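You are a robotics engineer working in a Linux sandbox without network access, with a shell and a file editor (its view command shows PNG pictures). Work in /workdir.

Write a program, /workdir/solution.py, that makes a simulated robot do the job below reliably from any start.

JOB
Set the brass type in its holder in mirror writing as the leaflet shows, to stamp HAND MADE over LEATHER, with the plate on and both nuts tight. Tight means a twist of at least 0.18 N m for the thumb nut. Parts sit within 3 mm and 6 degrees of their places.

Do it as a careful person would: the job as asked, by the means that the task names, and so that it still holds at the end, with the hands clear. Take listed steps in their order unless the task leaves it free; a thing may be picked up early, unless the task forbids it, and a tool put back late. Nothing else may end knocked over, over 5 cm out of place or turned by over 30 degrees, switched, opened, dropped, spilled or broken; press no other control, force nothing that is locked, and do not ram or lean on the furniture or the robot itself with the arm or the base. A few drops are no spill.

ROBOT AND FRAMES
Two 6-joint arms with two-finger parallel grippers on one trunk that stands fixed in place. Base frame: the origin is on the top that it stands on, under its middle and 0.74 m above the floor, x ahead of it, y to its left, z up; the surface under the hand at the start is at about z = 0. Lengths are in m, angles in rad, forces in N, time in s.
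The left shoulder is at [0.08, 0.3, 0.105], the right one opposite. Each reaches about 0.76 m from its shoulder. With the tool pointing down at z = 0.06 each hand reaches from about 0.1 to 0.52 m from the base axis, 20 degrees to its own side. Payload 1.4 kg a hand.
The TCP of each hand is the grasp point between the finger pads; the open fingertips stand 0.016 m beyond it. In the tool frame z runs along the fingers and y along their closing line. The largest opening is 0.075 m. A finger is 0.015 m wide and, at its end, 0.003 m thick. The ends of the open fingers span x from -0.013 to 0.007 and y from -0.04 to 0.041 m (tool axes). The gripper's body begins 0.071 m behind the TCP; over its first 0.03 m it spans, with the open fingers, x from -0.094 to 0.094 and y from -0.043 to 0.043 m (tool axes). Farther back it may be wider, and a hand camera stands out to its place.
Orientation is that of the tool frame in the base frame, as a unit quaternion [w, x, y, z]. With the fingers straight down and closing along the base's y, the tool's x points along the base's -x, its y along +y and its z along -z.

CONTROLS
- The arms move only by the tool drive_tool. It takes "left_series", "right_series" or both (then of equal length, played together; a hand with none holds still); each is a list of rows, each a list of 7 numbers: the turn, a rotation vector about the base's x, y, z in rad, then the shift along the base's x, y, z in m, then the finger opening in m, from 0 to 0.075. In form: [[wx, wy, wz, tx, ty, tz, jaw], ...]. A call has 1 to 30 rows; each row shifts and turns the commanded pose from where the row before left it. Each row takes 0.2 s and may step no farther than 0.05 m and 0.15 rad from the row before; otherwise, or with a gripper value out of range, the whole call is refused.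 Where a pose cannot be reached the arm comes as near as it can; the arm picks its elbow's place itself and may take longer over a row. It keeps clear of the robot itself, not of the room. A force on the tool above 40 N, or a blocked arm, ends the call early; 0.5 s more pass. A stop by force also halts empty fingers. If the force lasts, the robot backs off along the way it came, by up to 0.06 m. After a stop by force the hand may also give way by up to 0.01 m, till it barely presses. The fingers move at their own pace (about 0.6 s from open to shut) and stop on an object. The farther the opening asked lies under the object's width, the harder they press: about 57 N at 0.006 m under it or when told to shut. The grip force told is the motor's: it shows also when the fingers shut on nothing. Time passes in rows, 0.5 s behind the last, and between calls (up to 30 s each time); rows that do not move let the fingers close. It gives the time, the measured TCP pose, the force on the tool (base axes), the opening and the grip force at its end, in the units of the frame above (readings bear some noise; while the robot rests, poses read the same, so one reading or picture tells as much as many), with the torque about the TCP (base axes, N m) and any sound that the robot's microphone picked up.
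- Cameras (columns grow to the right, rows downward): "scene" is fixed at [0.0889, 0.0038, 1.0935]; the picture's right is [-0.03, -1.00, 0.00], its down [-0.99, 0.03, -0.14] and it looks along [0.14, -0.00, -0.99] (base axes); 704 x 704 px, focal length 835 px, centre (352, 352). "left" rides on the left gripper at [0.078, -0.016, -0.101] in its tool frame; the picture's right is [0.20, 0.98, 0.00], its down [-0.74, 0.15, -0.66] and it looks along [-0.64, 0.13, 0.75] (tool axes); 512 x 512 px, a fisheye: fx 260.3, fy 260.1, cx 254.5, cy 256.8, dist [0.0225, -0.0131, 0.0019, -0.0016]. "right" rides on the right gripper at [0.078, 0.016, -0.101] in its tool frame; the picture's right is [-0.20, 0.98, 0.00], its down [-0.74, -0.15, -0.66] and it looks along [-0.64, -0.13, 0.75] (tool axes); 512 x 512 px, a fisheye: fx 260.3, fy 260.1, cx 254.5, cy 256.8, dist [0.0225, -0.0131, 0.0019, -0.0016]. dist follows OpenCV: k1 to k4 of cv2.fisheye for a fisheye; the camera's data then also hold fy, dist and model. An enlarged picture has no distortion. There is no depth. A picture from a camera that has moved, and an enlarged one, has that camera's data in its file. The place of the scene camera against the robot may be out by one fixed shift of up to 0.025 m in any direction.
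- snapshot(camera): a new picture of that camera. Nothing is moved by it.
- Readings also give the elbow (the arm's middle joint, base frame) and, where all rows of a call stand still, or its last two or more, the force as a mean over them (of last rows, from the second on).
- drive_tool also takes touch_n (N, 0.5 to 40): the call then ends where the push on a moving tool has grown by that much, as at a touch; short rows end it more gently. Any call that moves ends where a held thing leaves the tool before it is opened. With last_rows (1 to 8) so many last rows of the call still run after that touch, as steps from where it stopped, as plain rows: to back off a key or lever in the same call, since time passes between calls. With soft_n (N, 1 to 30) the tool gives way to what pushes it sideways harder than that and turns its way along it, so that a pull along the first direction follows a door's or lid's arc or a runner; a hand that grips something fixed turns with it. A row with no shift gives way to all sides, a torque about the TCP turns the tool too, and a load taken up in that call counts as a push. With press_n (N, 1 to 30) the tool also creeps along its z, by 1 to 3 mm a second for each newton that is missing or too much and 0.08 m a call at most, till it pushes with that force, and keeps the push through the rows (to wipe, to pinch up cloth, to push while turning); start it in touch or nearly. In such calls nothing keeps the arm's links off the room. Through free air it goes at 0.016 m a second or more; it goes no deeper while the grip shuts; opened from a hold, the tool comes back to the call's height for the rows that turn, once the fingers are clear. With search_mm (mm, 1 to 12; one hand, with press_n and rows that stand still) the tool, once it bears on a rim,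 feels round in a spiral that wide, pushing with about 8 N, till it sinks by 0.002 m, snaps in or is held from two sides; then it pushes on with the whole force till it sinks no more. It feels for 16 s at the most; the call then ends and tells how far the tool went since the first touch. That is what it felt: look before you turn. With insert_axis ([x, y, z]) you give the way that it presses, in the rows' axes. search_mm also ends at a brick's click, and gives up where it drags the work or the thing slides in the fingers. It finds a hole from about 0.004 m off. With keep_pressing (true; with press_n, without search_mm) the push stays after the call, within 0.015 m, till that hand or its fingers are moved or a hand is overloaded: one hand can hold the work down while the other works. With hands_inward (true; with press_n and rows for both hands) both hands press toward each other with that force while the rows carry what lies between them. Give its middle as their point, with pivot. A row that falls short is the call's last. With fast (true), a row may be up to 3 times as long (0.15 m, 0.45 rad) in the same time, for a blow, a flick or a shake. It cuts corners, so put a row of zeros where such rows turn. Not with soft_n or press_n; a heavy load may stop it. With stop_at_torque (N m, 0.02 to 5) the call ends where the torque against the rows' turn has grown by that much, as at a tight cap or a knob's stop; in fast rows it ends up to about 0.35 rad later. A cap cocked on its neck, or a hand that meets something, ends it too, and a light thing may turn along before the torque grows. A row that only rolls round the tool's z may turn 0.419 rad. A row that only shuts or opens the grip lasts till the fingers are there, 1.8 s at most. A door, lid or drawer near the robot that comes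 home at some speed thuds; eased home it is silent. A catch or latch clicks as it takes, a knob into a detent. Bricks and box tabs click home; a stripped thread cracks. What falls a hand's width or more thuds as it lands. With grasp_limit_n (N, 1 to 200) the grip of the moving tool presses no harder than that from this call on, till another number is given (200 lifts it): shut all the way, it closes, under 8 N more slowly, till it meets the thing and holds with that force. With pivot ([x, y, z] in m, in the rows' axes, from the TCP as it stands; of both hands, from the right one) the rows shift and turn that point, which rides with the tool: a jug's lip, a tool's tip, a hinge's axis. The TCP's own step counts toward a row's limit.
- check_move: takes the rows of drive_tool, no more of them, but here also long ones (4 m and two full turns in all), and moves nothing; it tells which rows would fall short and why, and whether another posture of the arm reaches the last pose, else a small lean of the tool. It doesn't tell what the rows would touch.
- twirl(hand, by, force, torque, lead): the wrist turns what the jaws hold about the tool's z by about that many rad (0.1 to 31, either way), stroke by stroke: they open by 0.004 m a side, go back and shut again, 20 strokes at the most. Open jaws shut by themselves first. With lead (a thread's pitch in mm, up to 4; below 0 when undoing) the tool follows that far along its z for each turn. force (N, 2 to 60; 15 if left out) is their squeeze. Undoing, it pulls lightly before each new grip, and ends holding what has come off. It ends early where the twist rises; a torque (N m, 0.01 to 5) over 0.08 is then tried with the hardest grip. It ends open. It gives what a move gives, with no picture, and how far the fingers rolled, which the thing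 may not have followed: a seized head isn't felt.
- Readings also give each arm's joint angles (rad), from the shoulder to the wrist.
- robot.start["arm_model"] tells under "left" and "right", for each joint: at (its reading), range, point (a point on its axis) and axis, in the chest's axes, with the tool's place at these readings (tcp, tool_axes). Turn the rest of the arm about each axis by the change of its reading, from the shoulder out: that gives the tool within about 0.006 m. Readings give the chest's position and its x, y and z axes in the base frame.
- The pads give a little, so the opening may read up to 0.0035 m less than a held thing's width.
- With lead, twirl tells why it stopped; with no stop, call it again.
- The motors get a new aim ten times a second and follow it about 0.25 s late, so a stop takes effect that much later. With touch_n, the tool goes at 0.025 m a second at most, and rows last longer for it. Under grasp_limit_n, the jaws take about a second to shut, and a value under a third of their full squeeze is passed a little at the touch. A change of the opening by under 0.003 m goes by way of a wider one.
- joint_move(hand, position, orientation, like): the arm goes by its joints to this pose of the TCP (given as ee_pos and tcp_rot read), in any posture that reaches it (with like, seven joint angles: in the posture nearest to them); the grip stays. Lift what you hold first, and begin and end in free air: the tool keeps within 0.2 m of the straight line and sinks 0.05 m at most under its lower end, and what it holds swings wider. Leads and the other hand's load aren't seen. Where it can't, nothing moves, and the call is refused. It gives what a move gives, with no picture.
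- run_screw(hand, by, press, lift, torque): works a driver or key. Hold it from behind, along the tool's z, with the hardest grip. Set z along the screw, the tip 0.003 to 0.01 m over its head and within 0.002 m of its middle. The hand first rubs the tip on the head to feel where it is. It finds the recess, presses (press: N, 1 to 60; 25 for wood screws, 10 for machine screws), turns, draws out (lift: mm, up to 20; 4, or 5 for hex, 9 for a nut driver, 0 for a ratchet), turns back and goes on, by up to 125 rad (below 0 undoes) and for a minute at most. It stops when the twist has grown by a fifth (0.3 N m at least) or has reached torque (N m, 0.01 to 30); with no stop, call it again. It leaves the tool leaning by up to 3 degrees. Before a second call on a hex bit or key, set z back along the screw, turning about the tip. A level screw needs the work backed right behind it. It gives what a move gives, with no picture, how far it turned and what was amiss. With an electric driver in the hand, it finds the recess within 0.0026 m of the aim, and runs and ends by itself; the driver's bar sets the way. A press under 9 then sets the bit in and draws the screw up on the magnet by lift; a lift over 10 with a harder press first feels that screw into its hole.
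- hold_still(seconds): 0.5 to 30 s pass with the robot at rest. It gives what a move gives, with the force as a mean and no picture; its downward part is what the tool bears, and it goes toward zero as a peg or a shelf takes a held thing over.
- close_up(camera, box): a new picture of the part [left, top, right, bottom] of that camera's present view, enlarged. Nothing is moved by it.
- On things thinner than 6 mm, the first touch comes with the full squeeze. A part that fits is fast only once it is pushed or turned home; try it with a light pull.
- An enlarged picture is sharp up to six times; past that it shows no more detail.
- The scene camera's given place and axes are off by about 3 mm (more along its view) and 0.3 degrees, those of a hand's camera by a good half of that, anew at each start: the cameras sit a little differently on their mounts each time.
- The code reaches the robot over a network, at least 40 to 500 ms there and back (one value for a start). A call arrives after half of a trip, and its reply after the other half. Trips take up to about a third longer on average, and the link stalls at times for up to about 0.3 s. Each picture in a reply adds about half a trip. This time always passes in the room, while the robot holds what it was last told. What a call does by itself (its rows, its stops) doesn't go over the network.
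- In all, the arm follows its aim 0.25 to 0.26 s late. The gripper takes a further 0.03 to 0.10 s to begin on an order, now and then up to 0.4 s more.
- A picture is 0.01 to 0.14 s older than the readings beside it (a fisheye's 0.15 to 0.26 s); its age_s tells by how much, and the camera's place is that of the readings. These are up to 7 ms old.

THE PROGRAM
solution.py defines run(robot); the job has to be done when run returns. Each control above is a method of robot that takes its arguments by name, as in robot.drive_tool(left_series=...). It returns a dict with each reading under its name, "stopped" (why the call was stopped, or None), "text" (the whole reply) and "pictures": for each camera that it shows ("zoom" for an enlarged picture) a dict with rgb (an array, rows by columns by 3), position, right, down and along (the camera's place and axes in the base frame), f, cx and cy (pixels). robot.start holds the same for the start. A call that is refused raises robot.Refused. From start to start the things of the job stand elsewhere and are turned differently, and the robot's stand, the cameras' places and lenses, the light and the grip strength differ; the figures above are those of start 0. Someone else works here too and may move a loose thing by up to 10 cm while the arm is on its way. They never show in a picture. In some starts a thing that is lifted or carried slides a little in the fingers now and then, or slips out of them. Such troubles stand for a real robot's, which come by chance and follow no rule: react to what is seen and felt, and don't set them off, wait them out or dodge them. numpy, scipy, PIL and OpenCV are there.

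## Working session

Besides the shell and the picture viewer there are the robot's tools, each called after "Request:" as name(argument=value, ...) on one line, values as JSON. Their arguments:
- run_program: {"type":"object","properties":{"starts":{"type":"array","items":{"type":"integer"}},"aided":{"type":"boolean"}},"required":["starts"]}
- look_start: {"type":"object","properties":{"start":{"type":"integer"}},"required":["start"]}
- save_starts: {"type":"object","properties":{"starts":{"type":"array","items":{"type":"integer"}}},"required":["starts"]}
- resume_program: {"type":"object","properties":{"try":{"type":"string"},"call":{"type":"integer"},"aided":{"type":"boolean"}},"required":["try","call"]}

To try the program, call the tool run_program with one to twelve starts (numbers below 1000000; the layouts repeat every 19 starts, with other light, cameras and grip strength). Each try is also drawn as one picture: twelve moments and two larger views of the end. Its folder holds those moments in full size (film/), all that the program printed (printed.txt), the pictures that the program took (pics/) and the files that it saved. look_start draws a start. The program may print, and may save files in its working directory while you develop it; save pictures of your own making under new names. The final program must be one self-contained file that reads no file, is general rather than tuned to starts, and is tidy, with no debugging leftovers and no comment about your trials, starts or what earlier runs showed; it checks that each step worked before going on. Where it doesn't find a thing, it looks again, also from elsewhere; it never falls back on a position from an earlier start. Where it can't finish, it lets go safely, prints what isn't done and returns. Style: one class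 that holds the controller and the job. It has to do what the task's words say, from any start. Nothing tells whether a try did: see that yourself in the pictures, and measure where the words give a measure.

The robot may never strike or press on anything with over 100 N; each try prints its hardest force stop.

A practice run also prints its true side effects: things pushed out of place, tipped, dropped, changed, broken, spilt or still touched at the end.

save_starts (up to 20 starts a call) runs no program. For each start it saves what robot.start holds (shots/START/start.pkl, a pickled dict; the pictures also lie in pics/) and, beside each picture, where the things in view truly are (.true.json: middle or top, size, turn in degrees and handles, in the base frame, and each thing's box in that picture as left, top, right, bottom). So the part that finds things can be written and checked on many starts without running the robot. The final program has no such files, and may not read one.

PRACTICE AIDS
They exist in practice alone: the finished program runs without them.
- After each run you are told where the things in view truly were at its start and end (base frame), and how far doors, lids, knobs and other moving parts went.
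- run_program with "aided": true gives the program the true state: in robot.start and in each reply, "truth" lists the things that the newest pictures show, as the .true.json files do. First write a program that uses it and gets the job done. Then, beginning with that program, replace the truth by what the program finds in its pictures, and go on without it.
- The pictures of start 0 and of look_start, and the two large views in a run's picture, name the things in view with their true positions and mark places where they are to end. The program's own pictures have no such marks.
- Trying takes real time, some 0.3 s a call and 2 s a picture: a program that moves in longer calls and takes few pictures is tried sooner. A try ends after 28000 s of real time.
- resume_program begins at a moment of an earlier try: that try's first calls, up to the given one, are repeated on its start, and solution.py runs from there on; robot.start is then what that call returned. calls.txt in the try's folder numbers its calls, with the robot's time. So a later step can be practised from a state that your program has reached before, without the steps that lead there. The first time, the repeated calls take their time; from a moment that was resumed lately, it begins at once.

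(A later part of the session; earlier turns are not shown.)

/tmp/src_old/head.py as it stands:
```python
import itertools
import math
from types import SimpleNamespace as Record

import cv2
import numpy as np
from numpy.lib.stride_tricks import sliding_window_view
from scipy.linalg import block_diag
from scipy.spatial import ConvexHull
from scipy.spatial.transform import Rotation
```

```bash
cd /workdir && wc -l src/*.py dev/*.py tools/* && cat src/head.py src/a_geom.py src/b_parts.py
```

```text
   212 src/a_geom.py
    83 src/b_parts.py
   194 src/c_vision.py
   100 src/d_arm.py
   218 src/e_find.py
   126 src/f_hand.py
   194 src/g_motion.py
   297 src/h_look.py
    12 src/head.py
   114 src/i_plan.py
   197 src/j_job.py
    17 dev/collect.py
     4 dev/few.py
    27 dev/fric.py
    44 dev/notes.py
     6 tools/build.sh
     8 tools/ed.py
    36 tools/lib.py
    14 tools/mont.py
    17 tools/p1.py
    47 tools/p2.py
     3 tools/state.sh
    19 tools/u.py
  1989 total
import itertools
import math
from types import SimpleNamespace as Record

import cv2
import numpy as np
from scipy.linalg import block_diag
from scipy.optimize import linprog
from scipy.spatial import ConvexHull
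from scipy.spatial.transform import Rotation


# ---------------------------------------------------------------- frames and solids

UP = np.array([0.0, 0.0, 1.0])
DOWN = np.diag([-1.0, 1.0, -1.0])       # the tool with its fingers straight down


def changed(record, **fields):
    return Record(**{**vars(record), **fields})


def turn(vector):
    return cv2.Rodrigues(np.asarray(vector, float))[0]


def turn_of(R):
    return Rotation.from_matrix(R).as_rotvec()


def rx(a):
    c, s = math.cos(a), math.sin(a)
    return np.array([[1, 0, 0], [0, c, -s], [0, s, c]])


def ry(a):
    c, s = math.cos(a), math.sin(a)
    return np.array([[c, 0, s], [0, 1, 0], [-s, 0, c]])


def rz(a):
    c, s = math.cos(a), math.sin(a)
    return np.array([[c, -s, 0], [s, c, 0], [0, 0, 1]])


def pose(R=np.eye(3), p=(0, 0, 0)):
    T = np.eye(4)
    T[:3, :3], T[:3, 3] = R, p
    return T


def shift(x=0.0, y=0.0, z=0.0):
    return pose(p=(x, y, z))


def inv(T):
    return pose(T[:3, :3].T, -T[:3, :3].T @ T[:3, 3])


def apply(T, points):
    return np.asarray(points) @ T[:3, :3].T + T[:3, 3]


def twist(x):
    """The pose for a small shift and turn, six numbers."""
    return pose(turn(x[3:]), x[:3])


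def twist_of(T):
    return np.r_[T[:3, 3], turn_of(T[:3, :3])]


def adjoint(T):
    """Carries a twist given in the frame T out into the frame that T is given in."""
    R, A = T[:3, :3], np.zeros((6, 6))
    A[:3, :3] = A[3:, 3:] = R
    A[:3, 3:] = np.cross(T[:3, 3], R.T).T
    return A


def spread(metres, degrees):
    """The covariance of a twist from its standard deviations."""
    return np.diag(np.r_[np.broadcast_to(metres, 3), np.radians(np.broadcast_to(degrees, 3))] ** 2)


def unit(v):
    return v / (np.linalg.norm(v, axis=-1, keepdims=True) + 1e-12)


def apart(A, B):
    return float(np.linalg.norm(A[:3, 3] - B[:3, 3]))


def angle(a, b):
    return math.acos(np.clip(np.dot(a, b), -1, 1))


def swing(a, b):
    """The least turn that takes the direction a to b."""
    return turn(unit(np.cross(a, b)) * angle(a, b))


def hull(corners):
    """A convex solid, as the rows (normal, offset) of its faces."""
    return np.unique(ConvexHull(np.asarray(corners, float)).equations.round(7), axis=0)


def box_corners(x, y, z):
    return np.array(list(itertools.product(x, y, z)), float)


def box(x, y, z):
    return np.c_[np.r_[-np.eye(3), np.eye(3)], [x[0], y[0], z[0], -x[1], -y[1], -z[1]]]


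def ring(radius, n=24, centre=(0, 0)):
    a = np.arange(n) * 2 * np.pi / n
    return np.c_[radius * np.cos(a), radius * np.sin(a)] + centre


def rectangle(half, centre=(0, 0)):
    return np.array([(-1, -1), (1, -1), (1, 1), (-1, 1)]) * half + centre


def at_height(outline, z):
    return np.c_[outline, np.full(len(outline), z)]


def cylinder(radius, z, centre=(0, 0)):
    return hull(np.vstack([at_height(ring(radius * 1.04, 8, centre), h) for h in z]))


def placed(T, solids, grow=0.0):
    """The solids, given in the frame T, in the outer frame."""
    back = inv(T)
    return [s @ back - [0, 0, 0, grow] for s in solids]


def distance(solids, points):
    """How far each point is from the nearest solid (below zero inside one)."""
    least = np.full(np.shape(points)[:-1], np.inf)
    for s in solids:
        least = np.minimum(least, (points @ s[:, :3].T + s[:, 3]).max(-1))
    return least


def stacked(solids):
    """Many solids in one array, for gaps."""
    faces = max(map(len, solids))
    return np.array([np.resize(s, (faces, 4)) for s in solids], np.float32).transpose(1, 0, 2).copy()


def gaps(stack, points):
    """Like distance, for a stack of solids."""
    return (stack @ np.c_[points, np.ones(len(points))].T.astype(np.float32)).max(0).min(0)


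def hidden(solids, points, eye):
    """Which points have one of the solids between them and the eye."""
    out = np.zeros(len(points), bool)
    for s in solids:
        a = points @ s[:, :3].T + s[:, 3]
        b = s[:, :3] @ eye + s[:, 3] - a
        t = -a / np.where(abs(b) < 1e-12, 1e-12, b)
        out |= np.where(b < 0, t, 0).max(1) < np.where(b >= 0, t, 1).min(1)
    return out


def loop(outline, z):
    return at_height(np.r_[outline, outline[:1]], z)


def sides(half, z, centre=(0, 0)):
    """The four sides of a rectangle, without its corners."""
    corners = loop(rectangle(half, centre), z)
    return [np.array([a, b]) + unit(np.array([b - a, a - b])) * 0.0008 for a, b in zip(corners, corners[1:])]


def edge_points(lines, step):
    """Points along the lines, with their directions and the number of the line that each is on."""
    points, along, owner = [], [], []
    for k, line in enumerate(lines):
        steps = np.diff(line, axis=0)
        ends = np.cumsum(np.linalg.norm(steps, axis=1))
        n = max(1, round(ends[-1] / step))
        s = (np.arange(n) + 0.5) / n * ends[-1]
        i = np.searchsorted(ends, s)
        along.append(unit(steps[i]))
        points.append(line[i + 1] - along[-1] * (ends[i] - s)[:, None])
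        owner.append(np.full(n, k))
    return np.vstack(points), np.vstack(along), np.concatenate(owner)


def model(solids, step, sharp, blocks=(), radius=0.0, rods=(), sunk=(), openings=()):
    """The edges of a part.

    Blocks have edges rounded by the radius, rods (an axis and a radius) show their two
    outlines, and sunk edges show only through one of the openings at z = 0.
    """
    rounded, middles = [], []
    for corners in (box_corners(*block) for block in blocks):
        for a, b in itertools.combinations(corners, 2):
            if (a != b).sum() == 1:
                rounded.append(np.array([a, b]) + unit(np.array([b - a, a - b])) * 0.001)
                middles.append(corners.mean(0))
    axes, radii = [axis for axis, _ in rods for _ in "+-"], [s * r for _, r in rods for s in (1, -1)]
    points, along, owner = edge_points([*rounded, *axes, *sharp, *sunk], step)
    kind = np.searchsorted(np.cumsum([len(rounded), len(axes), len(sharp)]), owner, "right")
    bulge, k = np.zeros_like(points), kind == 0
    bulge[k] = radius * unit(np.sign(points[k] - np.reshape(middles, (-1, 3))[owner[k]]) * (along[k] == 0))
    aside = np.zeros((len(points), 1))
    aside[kind == 1, 0] = np.array(radii)[owner[kind == 1] - len(rounded)]
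    shafts = [hull(np.r_[at_height(o, -1.0), at_height(o, 1.0)]) for o in openings]
    nearest = np.argmin([distance([s], points) for s in shafts], axis=0) if shafts else 0
    return Record(points=points - (math.sqrt(2) - 1) * bulge, along=along, bulge=bulge, aside=aside, solids=solids,
                  cores=placed(np.eye(4), solids, -0.0004), shafts=shafts, shaft_of=np.where(kind == 3, nearest, -1))


def with_edges(shape, lines, step, solids):
    """The shape with more sharp edges, and with more solids that hide some of them."""
    more = model(solids, step, lines) if lines else None
    names = ("points", "along", "bulge", "aside", "shaft_of") if more else ()
    return changed(shape, cores=shape.cores + placed(np.eye(4), solids, -0.0004),
                   **{name: np.concatenate([getattr(shape, name), getattr(more, name)]) for name in names})
# ---------------------------------------------------------------- the parts

# The raised letters as seen from above, as outlines in tenths of a millimetre.
GLYPHS = {
    "A": ["-9 62 9 62 62 -62 36 -62 22 -28 -22 -28 -36 -62 -62 -62", "0 20 11 -5 -11 -5"],
    "B": ["44 62 0 62 -19 57 -30 45 -34 29 -30 15 -21 4 -36 -5 -44 -25 -39 -44 -24 -58 -5 -62 44 -62",
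          "20 39 3 39 -7 33 -7 21 3 13 20 13", "20 -10 -5 -10 -16 -18 -16 -31 -5 -38 20 -38"],
    "D": ["57 62 8 62 -20 56 -40 41 -52 21 -56 0 -52 -21 -40 -41 -20 -56 8 -62 57 -62",
          "33 39 5 39 -15 32 -27 16 -31 0 -27 -16 -15 -32 5 -39 33 -39"],
    "E": ["38 62 -38 62 -38 39 14 39 14 12 -35 12 -35 -11 14 -11 14 -39 -38 -39 -38 -62 38 -62"],
    "F": ["35 62 -35 62 -35 39 10 39 10 14 -35 14 -35 -9 10 -9 10 -62 35 -62"],
    "H": ["53 62 28 62 28 12 -28 12 -28 62 -53 62 -53 -62 -28 -62 -28 -11 28 -11 28 -62 53 -62"],
    "K": ["56 62 31 62 31 16 -11 62 -43 62 10 5 -56 -62 -19 -62 31 -8 31 -62 56 -62"],
    "L": ["38 62 13 62 13 -39 -38 -39 -38 -62 38 -62"],
    "M": ["60 62 35 62 0 18 -35 62 -60 62 -60 -62 -35 -62 -35 24 0 -19 35 24 35 -62 60 -62"],
    "N": ["57 62 36 62 -32 -20 -32 62 -57 62 -57 -62 -36 -62 32 20 32 -62 57 -62"],
    "R": ["49 62 10 62 -11 57 -23 43 -26 26 -21 8 -10 -3 -25 -21 -50 -62 -21 -62 0 -28 12 -15 24 -12 24 -62 49 -62",
          "24 39 8 38 -1 31 -1 20 8 12 24 11"],
    "T": ["53 62 -53 62 -53 39 -12 39 -12 -62 12 -62 12 39 53 39"],
    "*": ["0 63 -46 0 0 -63 46 0"]}
OUTLINES = {letter: [np.array(o.split(), float).reshape(-1, 2) * 0.965e-4 for o in outlines]
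            for letter, outlines in GLYPHS.items()}

# A piece of type: the origin is in its middle, z points to its face and y to the letter's head.
PIECE_BOTTOM, PIECE_SHOULDER, PIECE_FACE = -0.0125, 0.01124, 0.0128
PIECE_BLOCKS = [((-0.00775, 0.00775), (-0.0097, 0.0097), (PIECE_BOTTOM, -0.0041)),
                ((-0.0078, 0.0078), (-0.0078, 0.0078), (-0.0041, PIECE_SHOULDER))]
PIECE_CORNERS = np.vstack([box_corners(*block) for block in PIECE_BLOCKS])
PIECES = {letter: model([box(*block) for block in PIECE_BLOCKS], 0.001,
                        sides((0.0071, 0.0071), PIECE_SHOULDER) + [loop(o, PIECE_FACE) for o in outlines],
                        PIECE_BLOCKS, 0.00062)
          for letter, outlines in {**OUTLINES, None: []}.items()}

# The holder: the origin is in the middle of its top, x runs along it and y toward the row with the gap.
ROWS = {0.017: "HAND MADE"[::-1], -0.017: "*LEATHER*"[::-1]}
POCKETS = {(0.019 * (k - 4), y): letter for y, row in ROWS.items() for k, letter in enumerate(row) if letter != " "}
POCKET_HALF, POCKET_DEPTH = (0.0085, 0.0105), 0.008
STUDS, STUD_HEIGHT = [(-0.122, 0.0), (0.122, 0.0)], 0.013
HOLDER_HALF, HOLDER_THICKNESS = (0.14, 0.033), 0.017
HOLDER = model([box((-0.14, 0.14), (-0.033, 0.033), (-HOLDER_THICKNESS, 0))]
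               + [cylinder(0.003, (0, STUD_HEIGHT - 0.001), c) for c in STUDS], 0.003,
               sides(HOLDER_HALF, 0) + sides(HOLDER_HALF, -HOLDER_THICKNESS)
               + [side for c in POCKETS for side in sides(POCKET_HALF, 0, c)]
               + [loop(ring(0.002, centre=c), STUD_HEIGHT) for c in STUDS],
               rods=[(at_height([c, c], (0.001, 0.011)), 0.003) for c in STUDS],
               sunk=[side for c in POCKETS for side in sides(POCKET_HALF, -POCKET_DEPTH, c)],
               openings=[rectangle(POCKET_HALF, c) for c in POCKETS])

MIDDLE_POCKET = model([], 0.001, sides(POCKET_HALF, 0, (0, -0.017))[::2])      # the row opposite has its gap here

# The plate: the origin is in the middle of its top.
PLATE_HALF, PLATE_THICKNESS, WINDOW_HALF = (0.138, 0.0292), 0.004, (0.0855, 0.00915)
PLATE_BARS = [rectangle((0.138, 0.00785))] + [r for s in (1, -1) for r in (rectangle((0.02625, 0.0292), (s * 0.11175, 0)),
                                                                           rectangle((0.138, 0.0015), (0, s * 0.0277)))]
PLATE_OUTLINES = [rectangle(PLATE_HALF)] + [rectangle(WINDOW_HALF, (0, y)) for y in ROWS] \
    + [ring(0.0038, centre=c) for c in STUDS]
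PLATE = model([hull(np.r_[at_height(bar, 0), at_height(bar, -PLATE_THICKNESS)]) for bar in PLATE_BARS], 0.003,
              [loop(o, z) for o in PLATE_OUTLINES for z in (0, -PLATE_THICKNESS)])

# A thumb nut: the origin is in its middle.
NUT_RADIUS, NUT_HALF = 0.0122, 0.005
NUT_CORNERS = np.vstack([at_height(ring(r), s * z) for r, z in ((NUT_RADIUS, 0.0042), (0.0115, NUT_HALF))
                         for s in (1, -1)])
NUT = model([hull(NUT_CORNERS)], 0.0012,
            [loop(ring(r, 48), s * z) for r, z in ((NUT_RADIUS, 0.0042), (0.0115, NUT_HALF), (0.0034, NUT_HALF))
             for s in (1, -1)], rods=[(at_height([(0, 0)] * 2, (-0.004, 0.004)), NUT_RADIUS)])

# The slab that the work lies on: the origin is in the middle of its top, x runs along it.
SLAB_HALF, SLAB_TOP = (0.349, 0.1243), 0.012
SLAB = model([box((-0.35, 0.35), (-0.125, 0.125), (-SLAB_TOP, 0))], 0.008, sides(SLAB_HALF, 0))
BARS = [box((x - 0.004, x + 0.004), (0.035, 0.115), (0, 0.011)) for x in (-0.1, 0.1)]     # the plate starts on these

# The leaflet's board: the origin is in the middle of its foot, x runs along the foot and y points behind it.
LEAFLET_LEAN = pose(rx(np.radians(-28)))
LEAFLET_CORNERS = apply(LEAFLET_LEAN, box_corners((-0.21, 0.21), (0.001,), (0, 0.305)))
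LEAFLET = model([hull(np.r_[LEAFLET_CORNERS, box_corners((-0.21, 0.21), (0.29,), (0,))])], 0.008,
                [apply(LEAFLET_LEAN @ pose(rx(np.pi / 2)), side)
                 for half, middle in (((0.21, 0.1525), 0.1525), ((0.19, 0.044), 0.076), ((0.19, 0.045), 0.207))
                 for side in sides(half, 0, (0, middle))])

# The ways in which the small parts can lie at rest.
PIECE_RESTS = [np.eye(3), ry(np.pi / 2), rx(np.radians(97)), rx(np.pi)]
NUT_RESTS = [np.eye(3), rx(np.pi / 2)]
```

```bash
cd /workdir && cat src/c_vision.py src/d_arm.py
```

```text
# ---------------------------------------------------------------- fitting models to pictures

def view_of(picture):
    """A picture with its camera; the camera's pose is the one that was read until it is corrected."""
    u, _, vt = np.linalg.svd(np.c_[picture["right"], picture["down"], picture["along"]])
    rgb, read = np.asarray(picture["rgb"]), pose(u @ vt, picture["position"])
    return Record(rgb=rgb, smooth=cv2.GaussianBlur(rgb.astype(np.float32), (0, 0), 0.7), size=np.array(rgb.shape[1::-1]),
                  read=read, pose=read, blockers=[], dist=picture.get("dist"),
                  focal=np.array([picture["f"], picture.get("fy", picture["f"])]),
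                  centre=np.array([picture["cx"], picture["cy"]]) - 0.5)


def pixels(view, points):
    points = (points - view.pose[:3, 3]) @ view.pose[:3, :3]
    xy, z = points[..., :2], points[..., 2:]
    if view.dist is None:
        return view.centre + view.focal * xy / np.maximum(z, 1e-3)
    r = np.linalg.norm(xy, axis=-1, keepdims=True) + 1e-12
    t = np.arctan2(r, z)
    return view.centre + view.focal * xy / r * t * np.polyval([*view.dist[::-1], 1], np.minimum(t, 1.3) ** 2)


def in_view(view, uv, border=4):
    return ((uv > border) & (uv < view.size - border)).all(-1)


def in_sight(view, points, border=4):
    return in_view(view, pixels(view, points), border) & ~hidden(view.blockers, points, view.pose[:3, 3])


def pixel_size(view, point):
    """The width of a pixel at this point, in metres."""
    return (point - view.pose[:3, 3]) @ view.pose[:3, 2] / view.focal[0]


def along_ray(view, point, z):
    """Where the ray through the point has the height z."""
    eye = view.pose[:3, 3]
    return eye + (point - eye) * (z - eye[2]) / (point[2] - eye[2])


def in_frame(view, T):
    """The view with the world moved by T."""
    return changed(view, pose=T @ view.pose, blockers=placed(T, view.blockers))


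def sample(image, uv):
    uv = uv.astype(np.float32)
    return cv2.remap(image, uv[..., 0], uv[..., 1], cv2.INTER_LINEAR, borderMode=cv2.BORDER_REPLICATE)


def flatten(view, plane, low, high, cell, masks=()):
    """The picture laid out on a plane's x (columns) and y (rows), and which cells it shows past these solids."""
    x, y = np.meshgrid(np.arange(low[0], high[0], cell), np.arange(low[1], high[1], cell))
    points = apply(plane, np.dstack([x, y, 0 * x]))
    uv, masked = pixels(view, points), hidden(masks, points.reshape(-1, 3), view.pose[:3, 3]).reshape(x.shape)
    blur = 0.4 * cell / max(pixel_size(view, apply(plane, [x.mean(), y.mean(), 0])), cell / 20)
    image = cv2.GaussianBlur(view.smooth, (0, 0), blur) if blur > 0.6 else view.smooth
    return sample(image, uv), in_view(view, uv, 1) & ~masked


def seen_edges(view, shape, T):
    """The model's edge points in sight, their directions, and how exactly each can be placed."""
    eye, bulge = apply(inv(T), view.pose[:3, 3]), shape.bulge
    across = unit(np.cross(shape.along, eye - shape.points))
    outward = (across * unit(bulge)).sum(1, keepdims=True)
    outline = abs(outward) > 0.7
    exact = (abs(outward[:, 0]) > 0.9) | ~bulge.any(1)      # beside a face seen edge-on, metal mirrors what is behind
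    radius = np.linalg.norm(bulge, axis=1, keepdims=True)
    points = shape.points + outline * (radius * np.sign(outward) * across - bulge) + shape.aside * across
    seen = ~hidden(shape.cores, points, eye) & (abs((unit(eye - points) * shape.along).sum(1)) < 0.97)
    for k, shaft in enumerate(shape.shafts):
        sunk = shape.shaft_of == k
        p = points[sunk]
        seen[sunk] = distance([shaft], p + (eye - p) * p[:, 2:] / (p[:, 2:] - eye[2])) < -0.0003
    seen[seen] = in_sight(view, apply(T, points[seen]))
    return points[seen], shape.along[seen], np.where(exact[seen], 1.0, 0.1)


def edge_maps(image, shown):
    """For eight directions, how clearly an edge runs that way at each cell (0 to 1)."""
    root = np.sqrt(image + 10)
    gx, gy = (cv2.Sobel(root, cv2.CV_32F, *d) / 4 for d in ((1, 0), (0, 1)))
    xx, xy, yy = (gx * gx).sum(2), (gx * gy).sum(2), (gy * gy).sum(2)
    shown = cv2.erode(shown.astype(np.uint8), np.ones((3, 3)))
    maps = []
    for a in np.arange(8) * np.pi / 8:
        lead = np.maximum(math.cos(2 * a) * (yy - xx) - 2 * math.sin(2 * a) * xy, 0)
        maps.append(cv2.GaussianBlur(shown * (lead / (xx + yy + 0.12)) ** 2, (0, 0), 0.8))
    return np.array(maps, np.float32)


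def search(view, shape, poses, reach, cell, keep=4, most=120, alone=0.0, masks=()):
    """Slides each pose by up to reach, level with the first; gives the best few as (score, pose).

    With alone, a place scores by how much better it fits than those that far from it.
    """
    level, eye = shift(z=poses[0][2, 3]), view.pose[:3, 3]

    def drop(p):
        return (p + (eye - p) * (p[:, 2:] - level[2, 3]) / np.minimum(p[:, 2:] - eye[2], -0.01))[:, :2]

    drawn = []
    for T in poses:
        points, along, _ = seen_edges(view, shape, T)
        if len(points) >= 12:
            pick = np.linspace(0, len(points) - 1, min(most, len(points))).astype(int)
            p = drop(apply(T, points[pick]))
            d = drop(apply(T, points[pick] + 1e-4 * along[pick])) - p
            drawn.append((T, p, np.round(np.arctan2(d[:, 1], d[:, 0]) * 8 / np.pi).astype(int) % 8))
    if not drawn:
        return []
    n = int(reach / cell)
    spots = np.vstack([p for _, p, _ in drawn])
    low, high = spots.min(0) - n * cell, spots.max(0) + (n + 2) * cell
    if (high - low).max() > 1500 * cell:
        return []
    maps, found = edge_maps(*flatten(view, level, low, high, cell, masks)), []
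    for T, p, directions in drawn:
        scores = np.zeros((2 * n + 1, 2 * n + 1), np.float32)
        for direction, (i, j) in zip(directions, np.round((p - low) / cell).astype(int)):
            scores += maps[direction, j - n:j + n + 1, i - n:i + n + 1]
        stretch = (eye[2] - T[2, 3]) / (eye[2] - level[2, 3]) * cell
        if alone:
            m = round(alone / cell)
            wide = np.pad(cv2.dilate(scores, np.ones((3, 3))), m, "edge")
            scores -= np.max([wide[j:j + 2 * n + 1, i:i + 2 * n + 1]
                              for i, j in np.round(ring(m, 24, (m, m))).astype(int)], axis=0)
        _, score, _, (i, j) = cv2.minMaxLoc(scores)
        found.append((score / len(p), shift((i - n) * stretch, (j - n) * stretch) @ T))
    best, some = [], shape.points[::9]
    for score, T in sorted(found, key=lambda f: -f[0]):
        if len(best) < keep and all(abs(apply(T, some) - apply(B, some)).max() > 5 * cell for _, B in best):
            best.append((score, T))
    return best


def measure_edges(view, T, points, along, exact, width):
    """For each point: how far off the nearest edge lies (m), how clear and exact it is, and how a twist moves it."""
    if not len(points):
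        return np.zeros(0), np.zeros(0), np.zeros(0), np.zeros((0, 6))
    uv = pixels(view, apply(T, points))
    slope = np.stack([pixels(view, apply(T, points + 1e-6 * e)) - uv for e in np.eye(3)], 2) * 1e6
    tangent = unit(np.einsum("nij,nj->ni", slope, along))
    normal = tangent[:, ::-1] * [-1, 1]
    pull = np.einsum("ni,nij->nj", normal, slope)
    size = pixel_size(view, apply(T, points.mean(0)))
    sigma = max(width / size, 1.0)
    step = max(0.5, sigma / 5)
    s = np.arange(-14, 15) * step
    line = uv[:, None] + s[:, None] * normal[:, None]
    profile = sum(sample(view.smooth, line + k * step * tangent[:, None]) for k in (-3, -1, 1, 3)) / 4
    rise = np.linalg.norm(profile[:, 2:] - profile[:, :-2], axis=2)
    strength = rise[:, 1:-1] / np.sqrt(profile[:, 2:-2].max(2) + 10)
    peak = (rise[:, 1:-1] >= rise[:, :-2]) & (rise[:, 1:-1] > rise[:, 2:])
    clear = peak * strength ** 2 / (strength ** 2 + 0.5 ** 2)
    k, n = (clear * np.exp(-0.5 * (s[2:-2] / sigma) ** 2)).argmax(1), np.arange(len(uv))
    a, b, c = rise[n, k], rise[n, k + 1], rise[n, k + 2]
    offset = s[k + 2] + step * np.clip(0.5 * (a - c) / np.minimum(a - 2 * b + c, -1e-6), -1, 1)
    return offset * size, clear[n, k], exact, np.c_[pull, np.cross(points, pull)] * size


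def refine(views, shape, T, prior, width, expected=None):
    """Draws the model on to the edges in the views, from up to about width away.

    prior is the covariance of the pose round expected. Gives the pose, its covariance
    and the share of the model's edges that were found.
    """
    expected = T if expected is None else expected
    fine = max(0.00018, min(pixel_size(v, T[:3, 3]) for v in views))
    widths, stiffness = np.geomspace(max(width, fine), fine, 5), np.linalg.inv(prior)
    for w in [widths[0], *widths, fine]:
        offset, clear, exact, J = map(np.concatenate,
                                      zip(*(measure_edges(v, T, *seen_edges(v, shape, T), w) for v in views)))
        if len(offset) < 12:
            return Record(pose=T, cov=prior, share=0.0, count=0)
        x, away = np.zeros(6), twist_of(inv(T) @ expected)
        for _ in range(4):
            trust = clear * (exact if w < 0.0005 else 1) / (1 + ((offset - J @ x) / (0.7 * w)) ** 2) ** 2 / w ** 2
            information = J.T @ (J * trust[:, None]) + stiffness
            x = np.linalg.solve(information, J.T @ (trust * offset) + stiffness @ away)
        T = T @ twist(x)
    found = (abs(offset - J @ x) < 1.2 * fine + 0.0003 * (1 - exact)) * np.minimum(clear / 0.3, 1)
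    return Record(pose=T, cov=np.linalg.inv(information), share=float(found.mean()), count=len(offset))


def best_of(fits):
    return max(fits, key=lambda fit: fit.share, default=Record(share=0.0))


def upright_spread(T, metres, degrees):
    """A covariance given along the world's axes, for a part with the pose T."""
    A = adjoint(pose(T[:3, :3].T))
    return A @ spread(metres, degrees) @ A.T
# ---------------------------------------------------------------- the arms
# Joint angles are zero with the upper arm upright, the forearm level and the fingers down.

SIDE = {"left": 1, "right": -1}
LINKS = np.array([(0.06, 0.3, 0.064), (0.02, 0, 0.041), (0, 0, 0.264), (0.245, 0, 0.06), (0, 0, -0.074), (0, 0, 0)])
JOINT_TURNS = (rz, ry, ry, ry, rx, rz)
WRIST_TO_TCP = np.array([-0.0441, 0, -0.1663])
LOWEST = np.array([-2.58, -1.536, -1.536, -3.107, -1.536, -2.059])
HIGHEST = np.array([2.58, 2.059, 1.483, -0.035, 1.536, 2.059])
# How far the true arm may be from its readings: joint zeros, sag, its base, its camera's mount.
JOINT_ERROR, SAG, BASE_ERROR, MOUNT_ERROR = slice(0, 6), slice(6, 9), slice(9, 15), slice(15, 21)
ERROR_SPREAD = np.r_[[0.035] * 6, [0.02] * 3, [0.018] * 3, [0.02] * 3, [0.0015] * 3, [0.004] * 3]


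def joint_frames(side, q):
    """The places of the six joints, and the tool's pose."""
    R, p, places = np.eye(3), np.zeros(3), []
    for link, joint_turn, a in zip(LINKS * [1, side, 1], JOINT_TURNS, q):
        p = p + R @ link
        R = R @ joint_turn(a)
        places.append(p)
    return np.array(places), pose(R @ DOWN, p + R @ WRIST_TO_TCP)


def joint_angles(side, T):
    """The joint angles for a pose of the tool; beyond its reach, those of the stretched arm."""
    M = T[:3, :3] @ DOWN
    x, y, z = T[:3, 3] - M @ WRIST_TO_TCP - (0.06, 0.3 * side, 0.105)
    heading = math.atan2(y, x)
    N = rz(-heading) @ M
    pitch = math.atan2(N[0, 2], N[2, 2])
    r, z = math.hypot(x, y) - 0.02 + 0.074 * math.sin(pitch), z + 0.074 * math.cos(pitch)
    upper, fore = 0.264, math.hypot(0.245, 0.06)
    bend = math.acos(min(1, max(-1, (r * r + z * z - upper ** 2 - fore ** 2) / (2 * upper * fore))))
    shoulder = math.atan2(r, z) - math.atan2(fore * math.sin(bend), upper + fore * math.cos(bend))
    elbow = bend - math.atan2(0.245, 0.06)
    return np.array([heading, shoulder, elbow, pitch - shoulder - elbow, math.asin(-N[1, 2]),
                     math.atan2(N[1, 0], N[1, 1])])


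def joint_error(q, error):
    """How far the joints truly are from their readings q."""
    pitch = q[1] + q[2] + q[3]
    hand = -0.15 * math.sin(pitch)
    forearm = 0.245 * math.cos(q[1] + q[2]) + 0.06 * math.sin(q[1] + q[2]) + hand
    levers = np.array([0.264 * math.sin(q[1]) + forearm - 0.35, forearm - 0.2, hand])
    return error[JOINT_ERROR] + np.r_[0, error[SAG] * levers, 0, 0]


def true_tool(arm, q, error=None):
    error = arm.error if error is None else error
    return twist(error[BASE_ERROR]) @ joint_frames(arm.side, q + joint_error(q, error))[1]


def true_camera(arm, q, error=None):
    error = arm.error if error is None else error
    return true_tool(arm, q, error) @ arm.mount @ twist(error[MOUNT_ERROR])


def readings_for(arm, T):
    """The joint readings at which the tool truly has the pose T."""
    q = joint_angles(arm.side, arm.from_world @ T)
    return q - joint_error(q, arm.error)


def leeway(q):
    """How far the arm is from its nearest limit, in rad."""
    return min((q - LOWEST).min(), (HIGHEST - q).min(), q[2] + 1.0)


def slopes(function, x):
    """A function's value and its derivatives."""
    value = function(x)
    return value, np.transpose([function(x + 1e-6 * e) - value for e in np.eye(len(x))]) * 1e6


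def sighting_error(arm, q, mark, seen, x):
    """The twist between a landmark as seen and as the arm's and the landmark's errors x have it."""
    return twist_of(inv(seen) @ inv(true_camera(arm, q, x[:-6])) @ mark.pose @ twist(x[-6:]))


def solve_arm(arm, marks, sightings):
    """Sets the arm's errors from sightings of landmarks; tells which of the sightings agree with them."""
    n = len(ERROR_SPREAD)
    prior = block_diag(np.diag(ERROR_SPREAD ** -2.0), *[np.linalg.inv(m.cov) for m in marks])
    x = np.r_[arm.error, np.zeros(6 * len(marks))]
    for tolerance in (1e6, 1e4, 300, 60, 20, 20):
        information, pull, agree = prior.copy(), -prior @ x, []
        for q, k, fit in sightings:
            slots = np.r_[:n, n + 6 * k:n + 6 * k + 6]
            error, J = slopes(lambda y: sighting_error(arm, q, marks[k], fit.pose, y), x[slots])
            A = adjoint(inv(fit.pose) @ inv(arm.mount))
            weight = np.linalg.inv(16 * fit.cov + A @ spread(0.0005, 0.15) @ A.T)
            agree.append(error @ weight @ error < 40)
            weight /= 1 + error @ weight @ error / tolerance
            information[np.ix_(slots, slots)] += J.T @ weight @ J
            pull[slots] -= J.T @ weight @ error
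        x += np.linalg.solve(information, pull)
    arm.error, arm.from_world = x[:n], inv(twist(x[BASE_ERROR]))
    return agree
```

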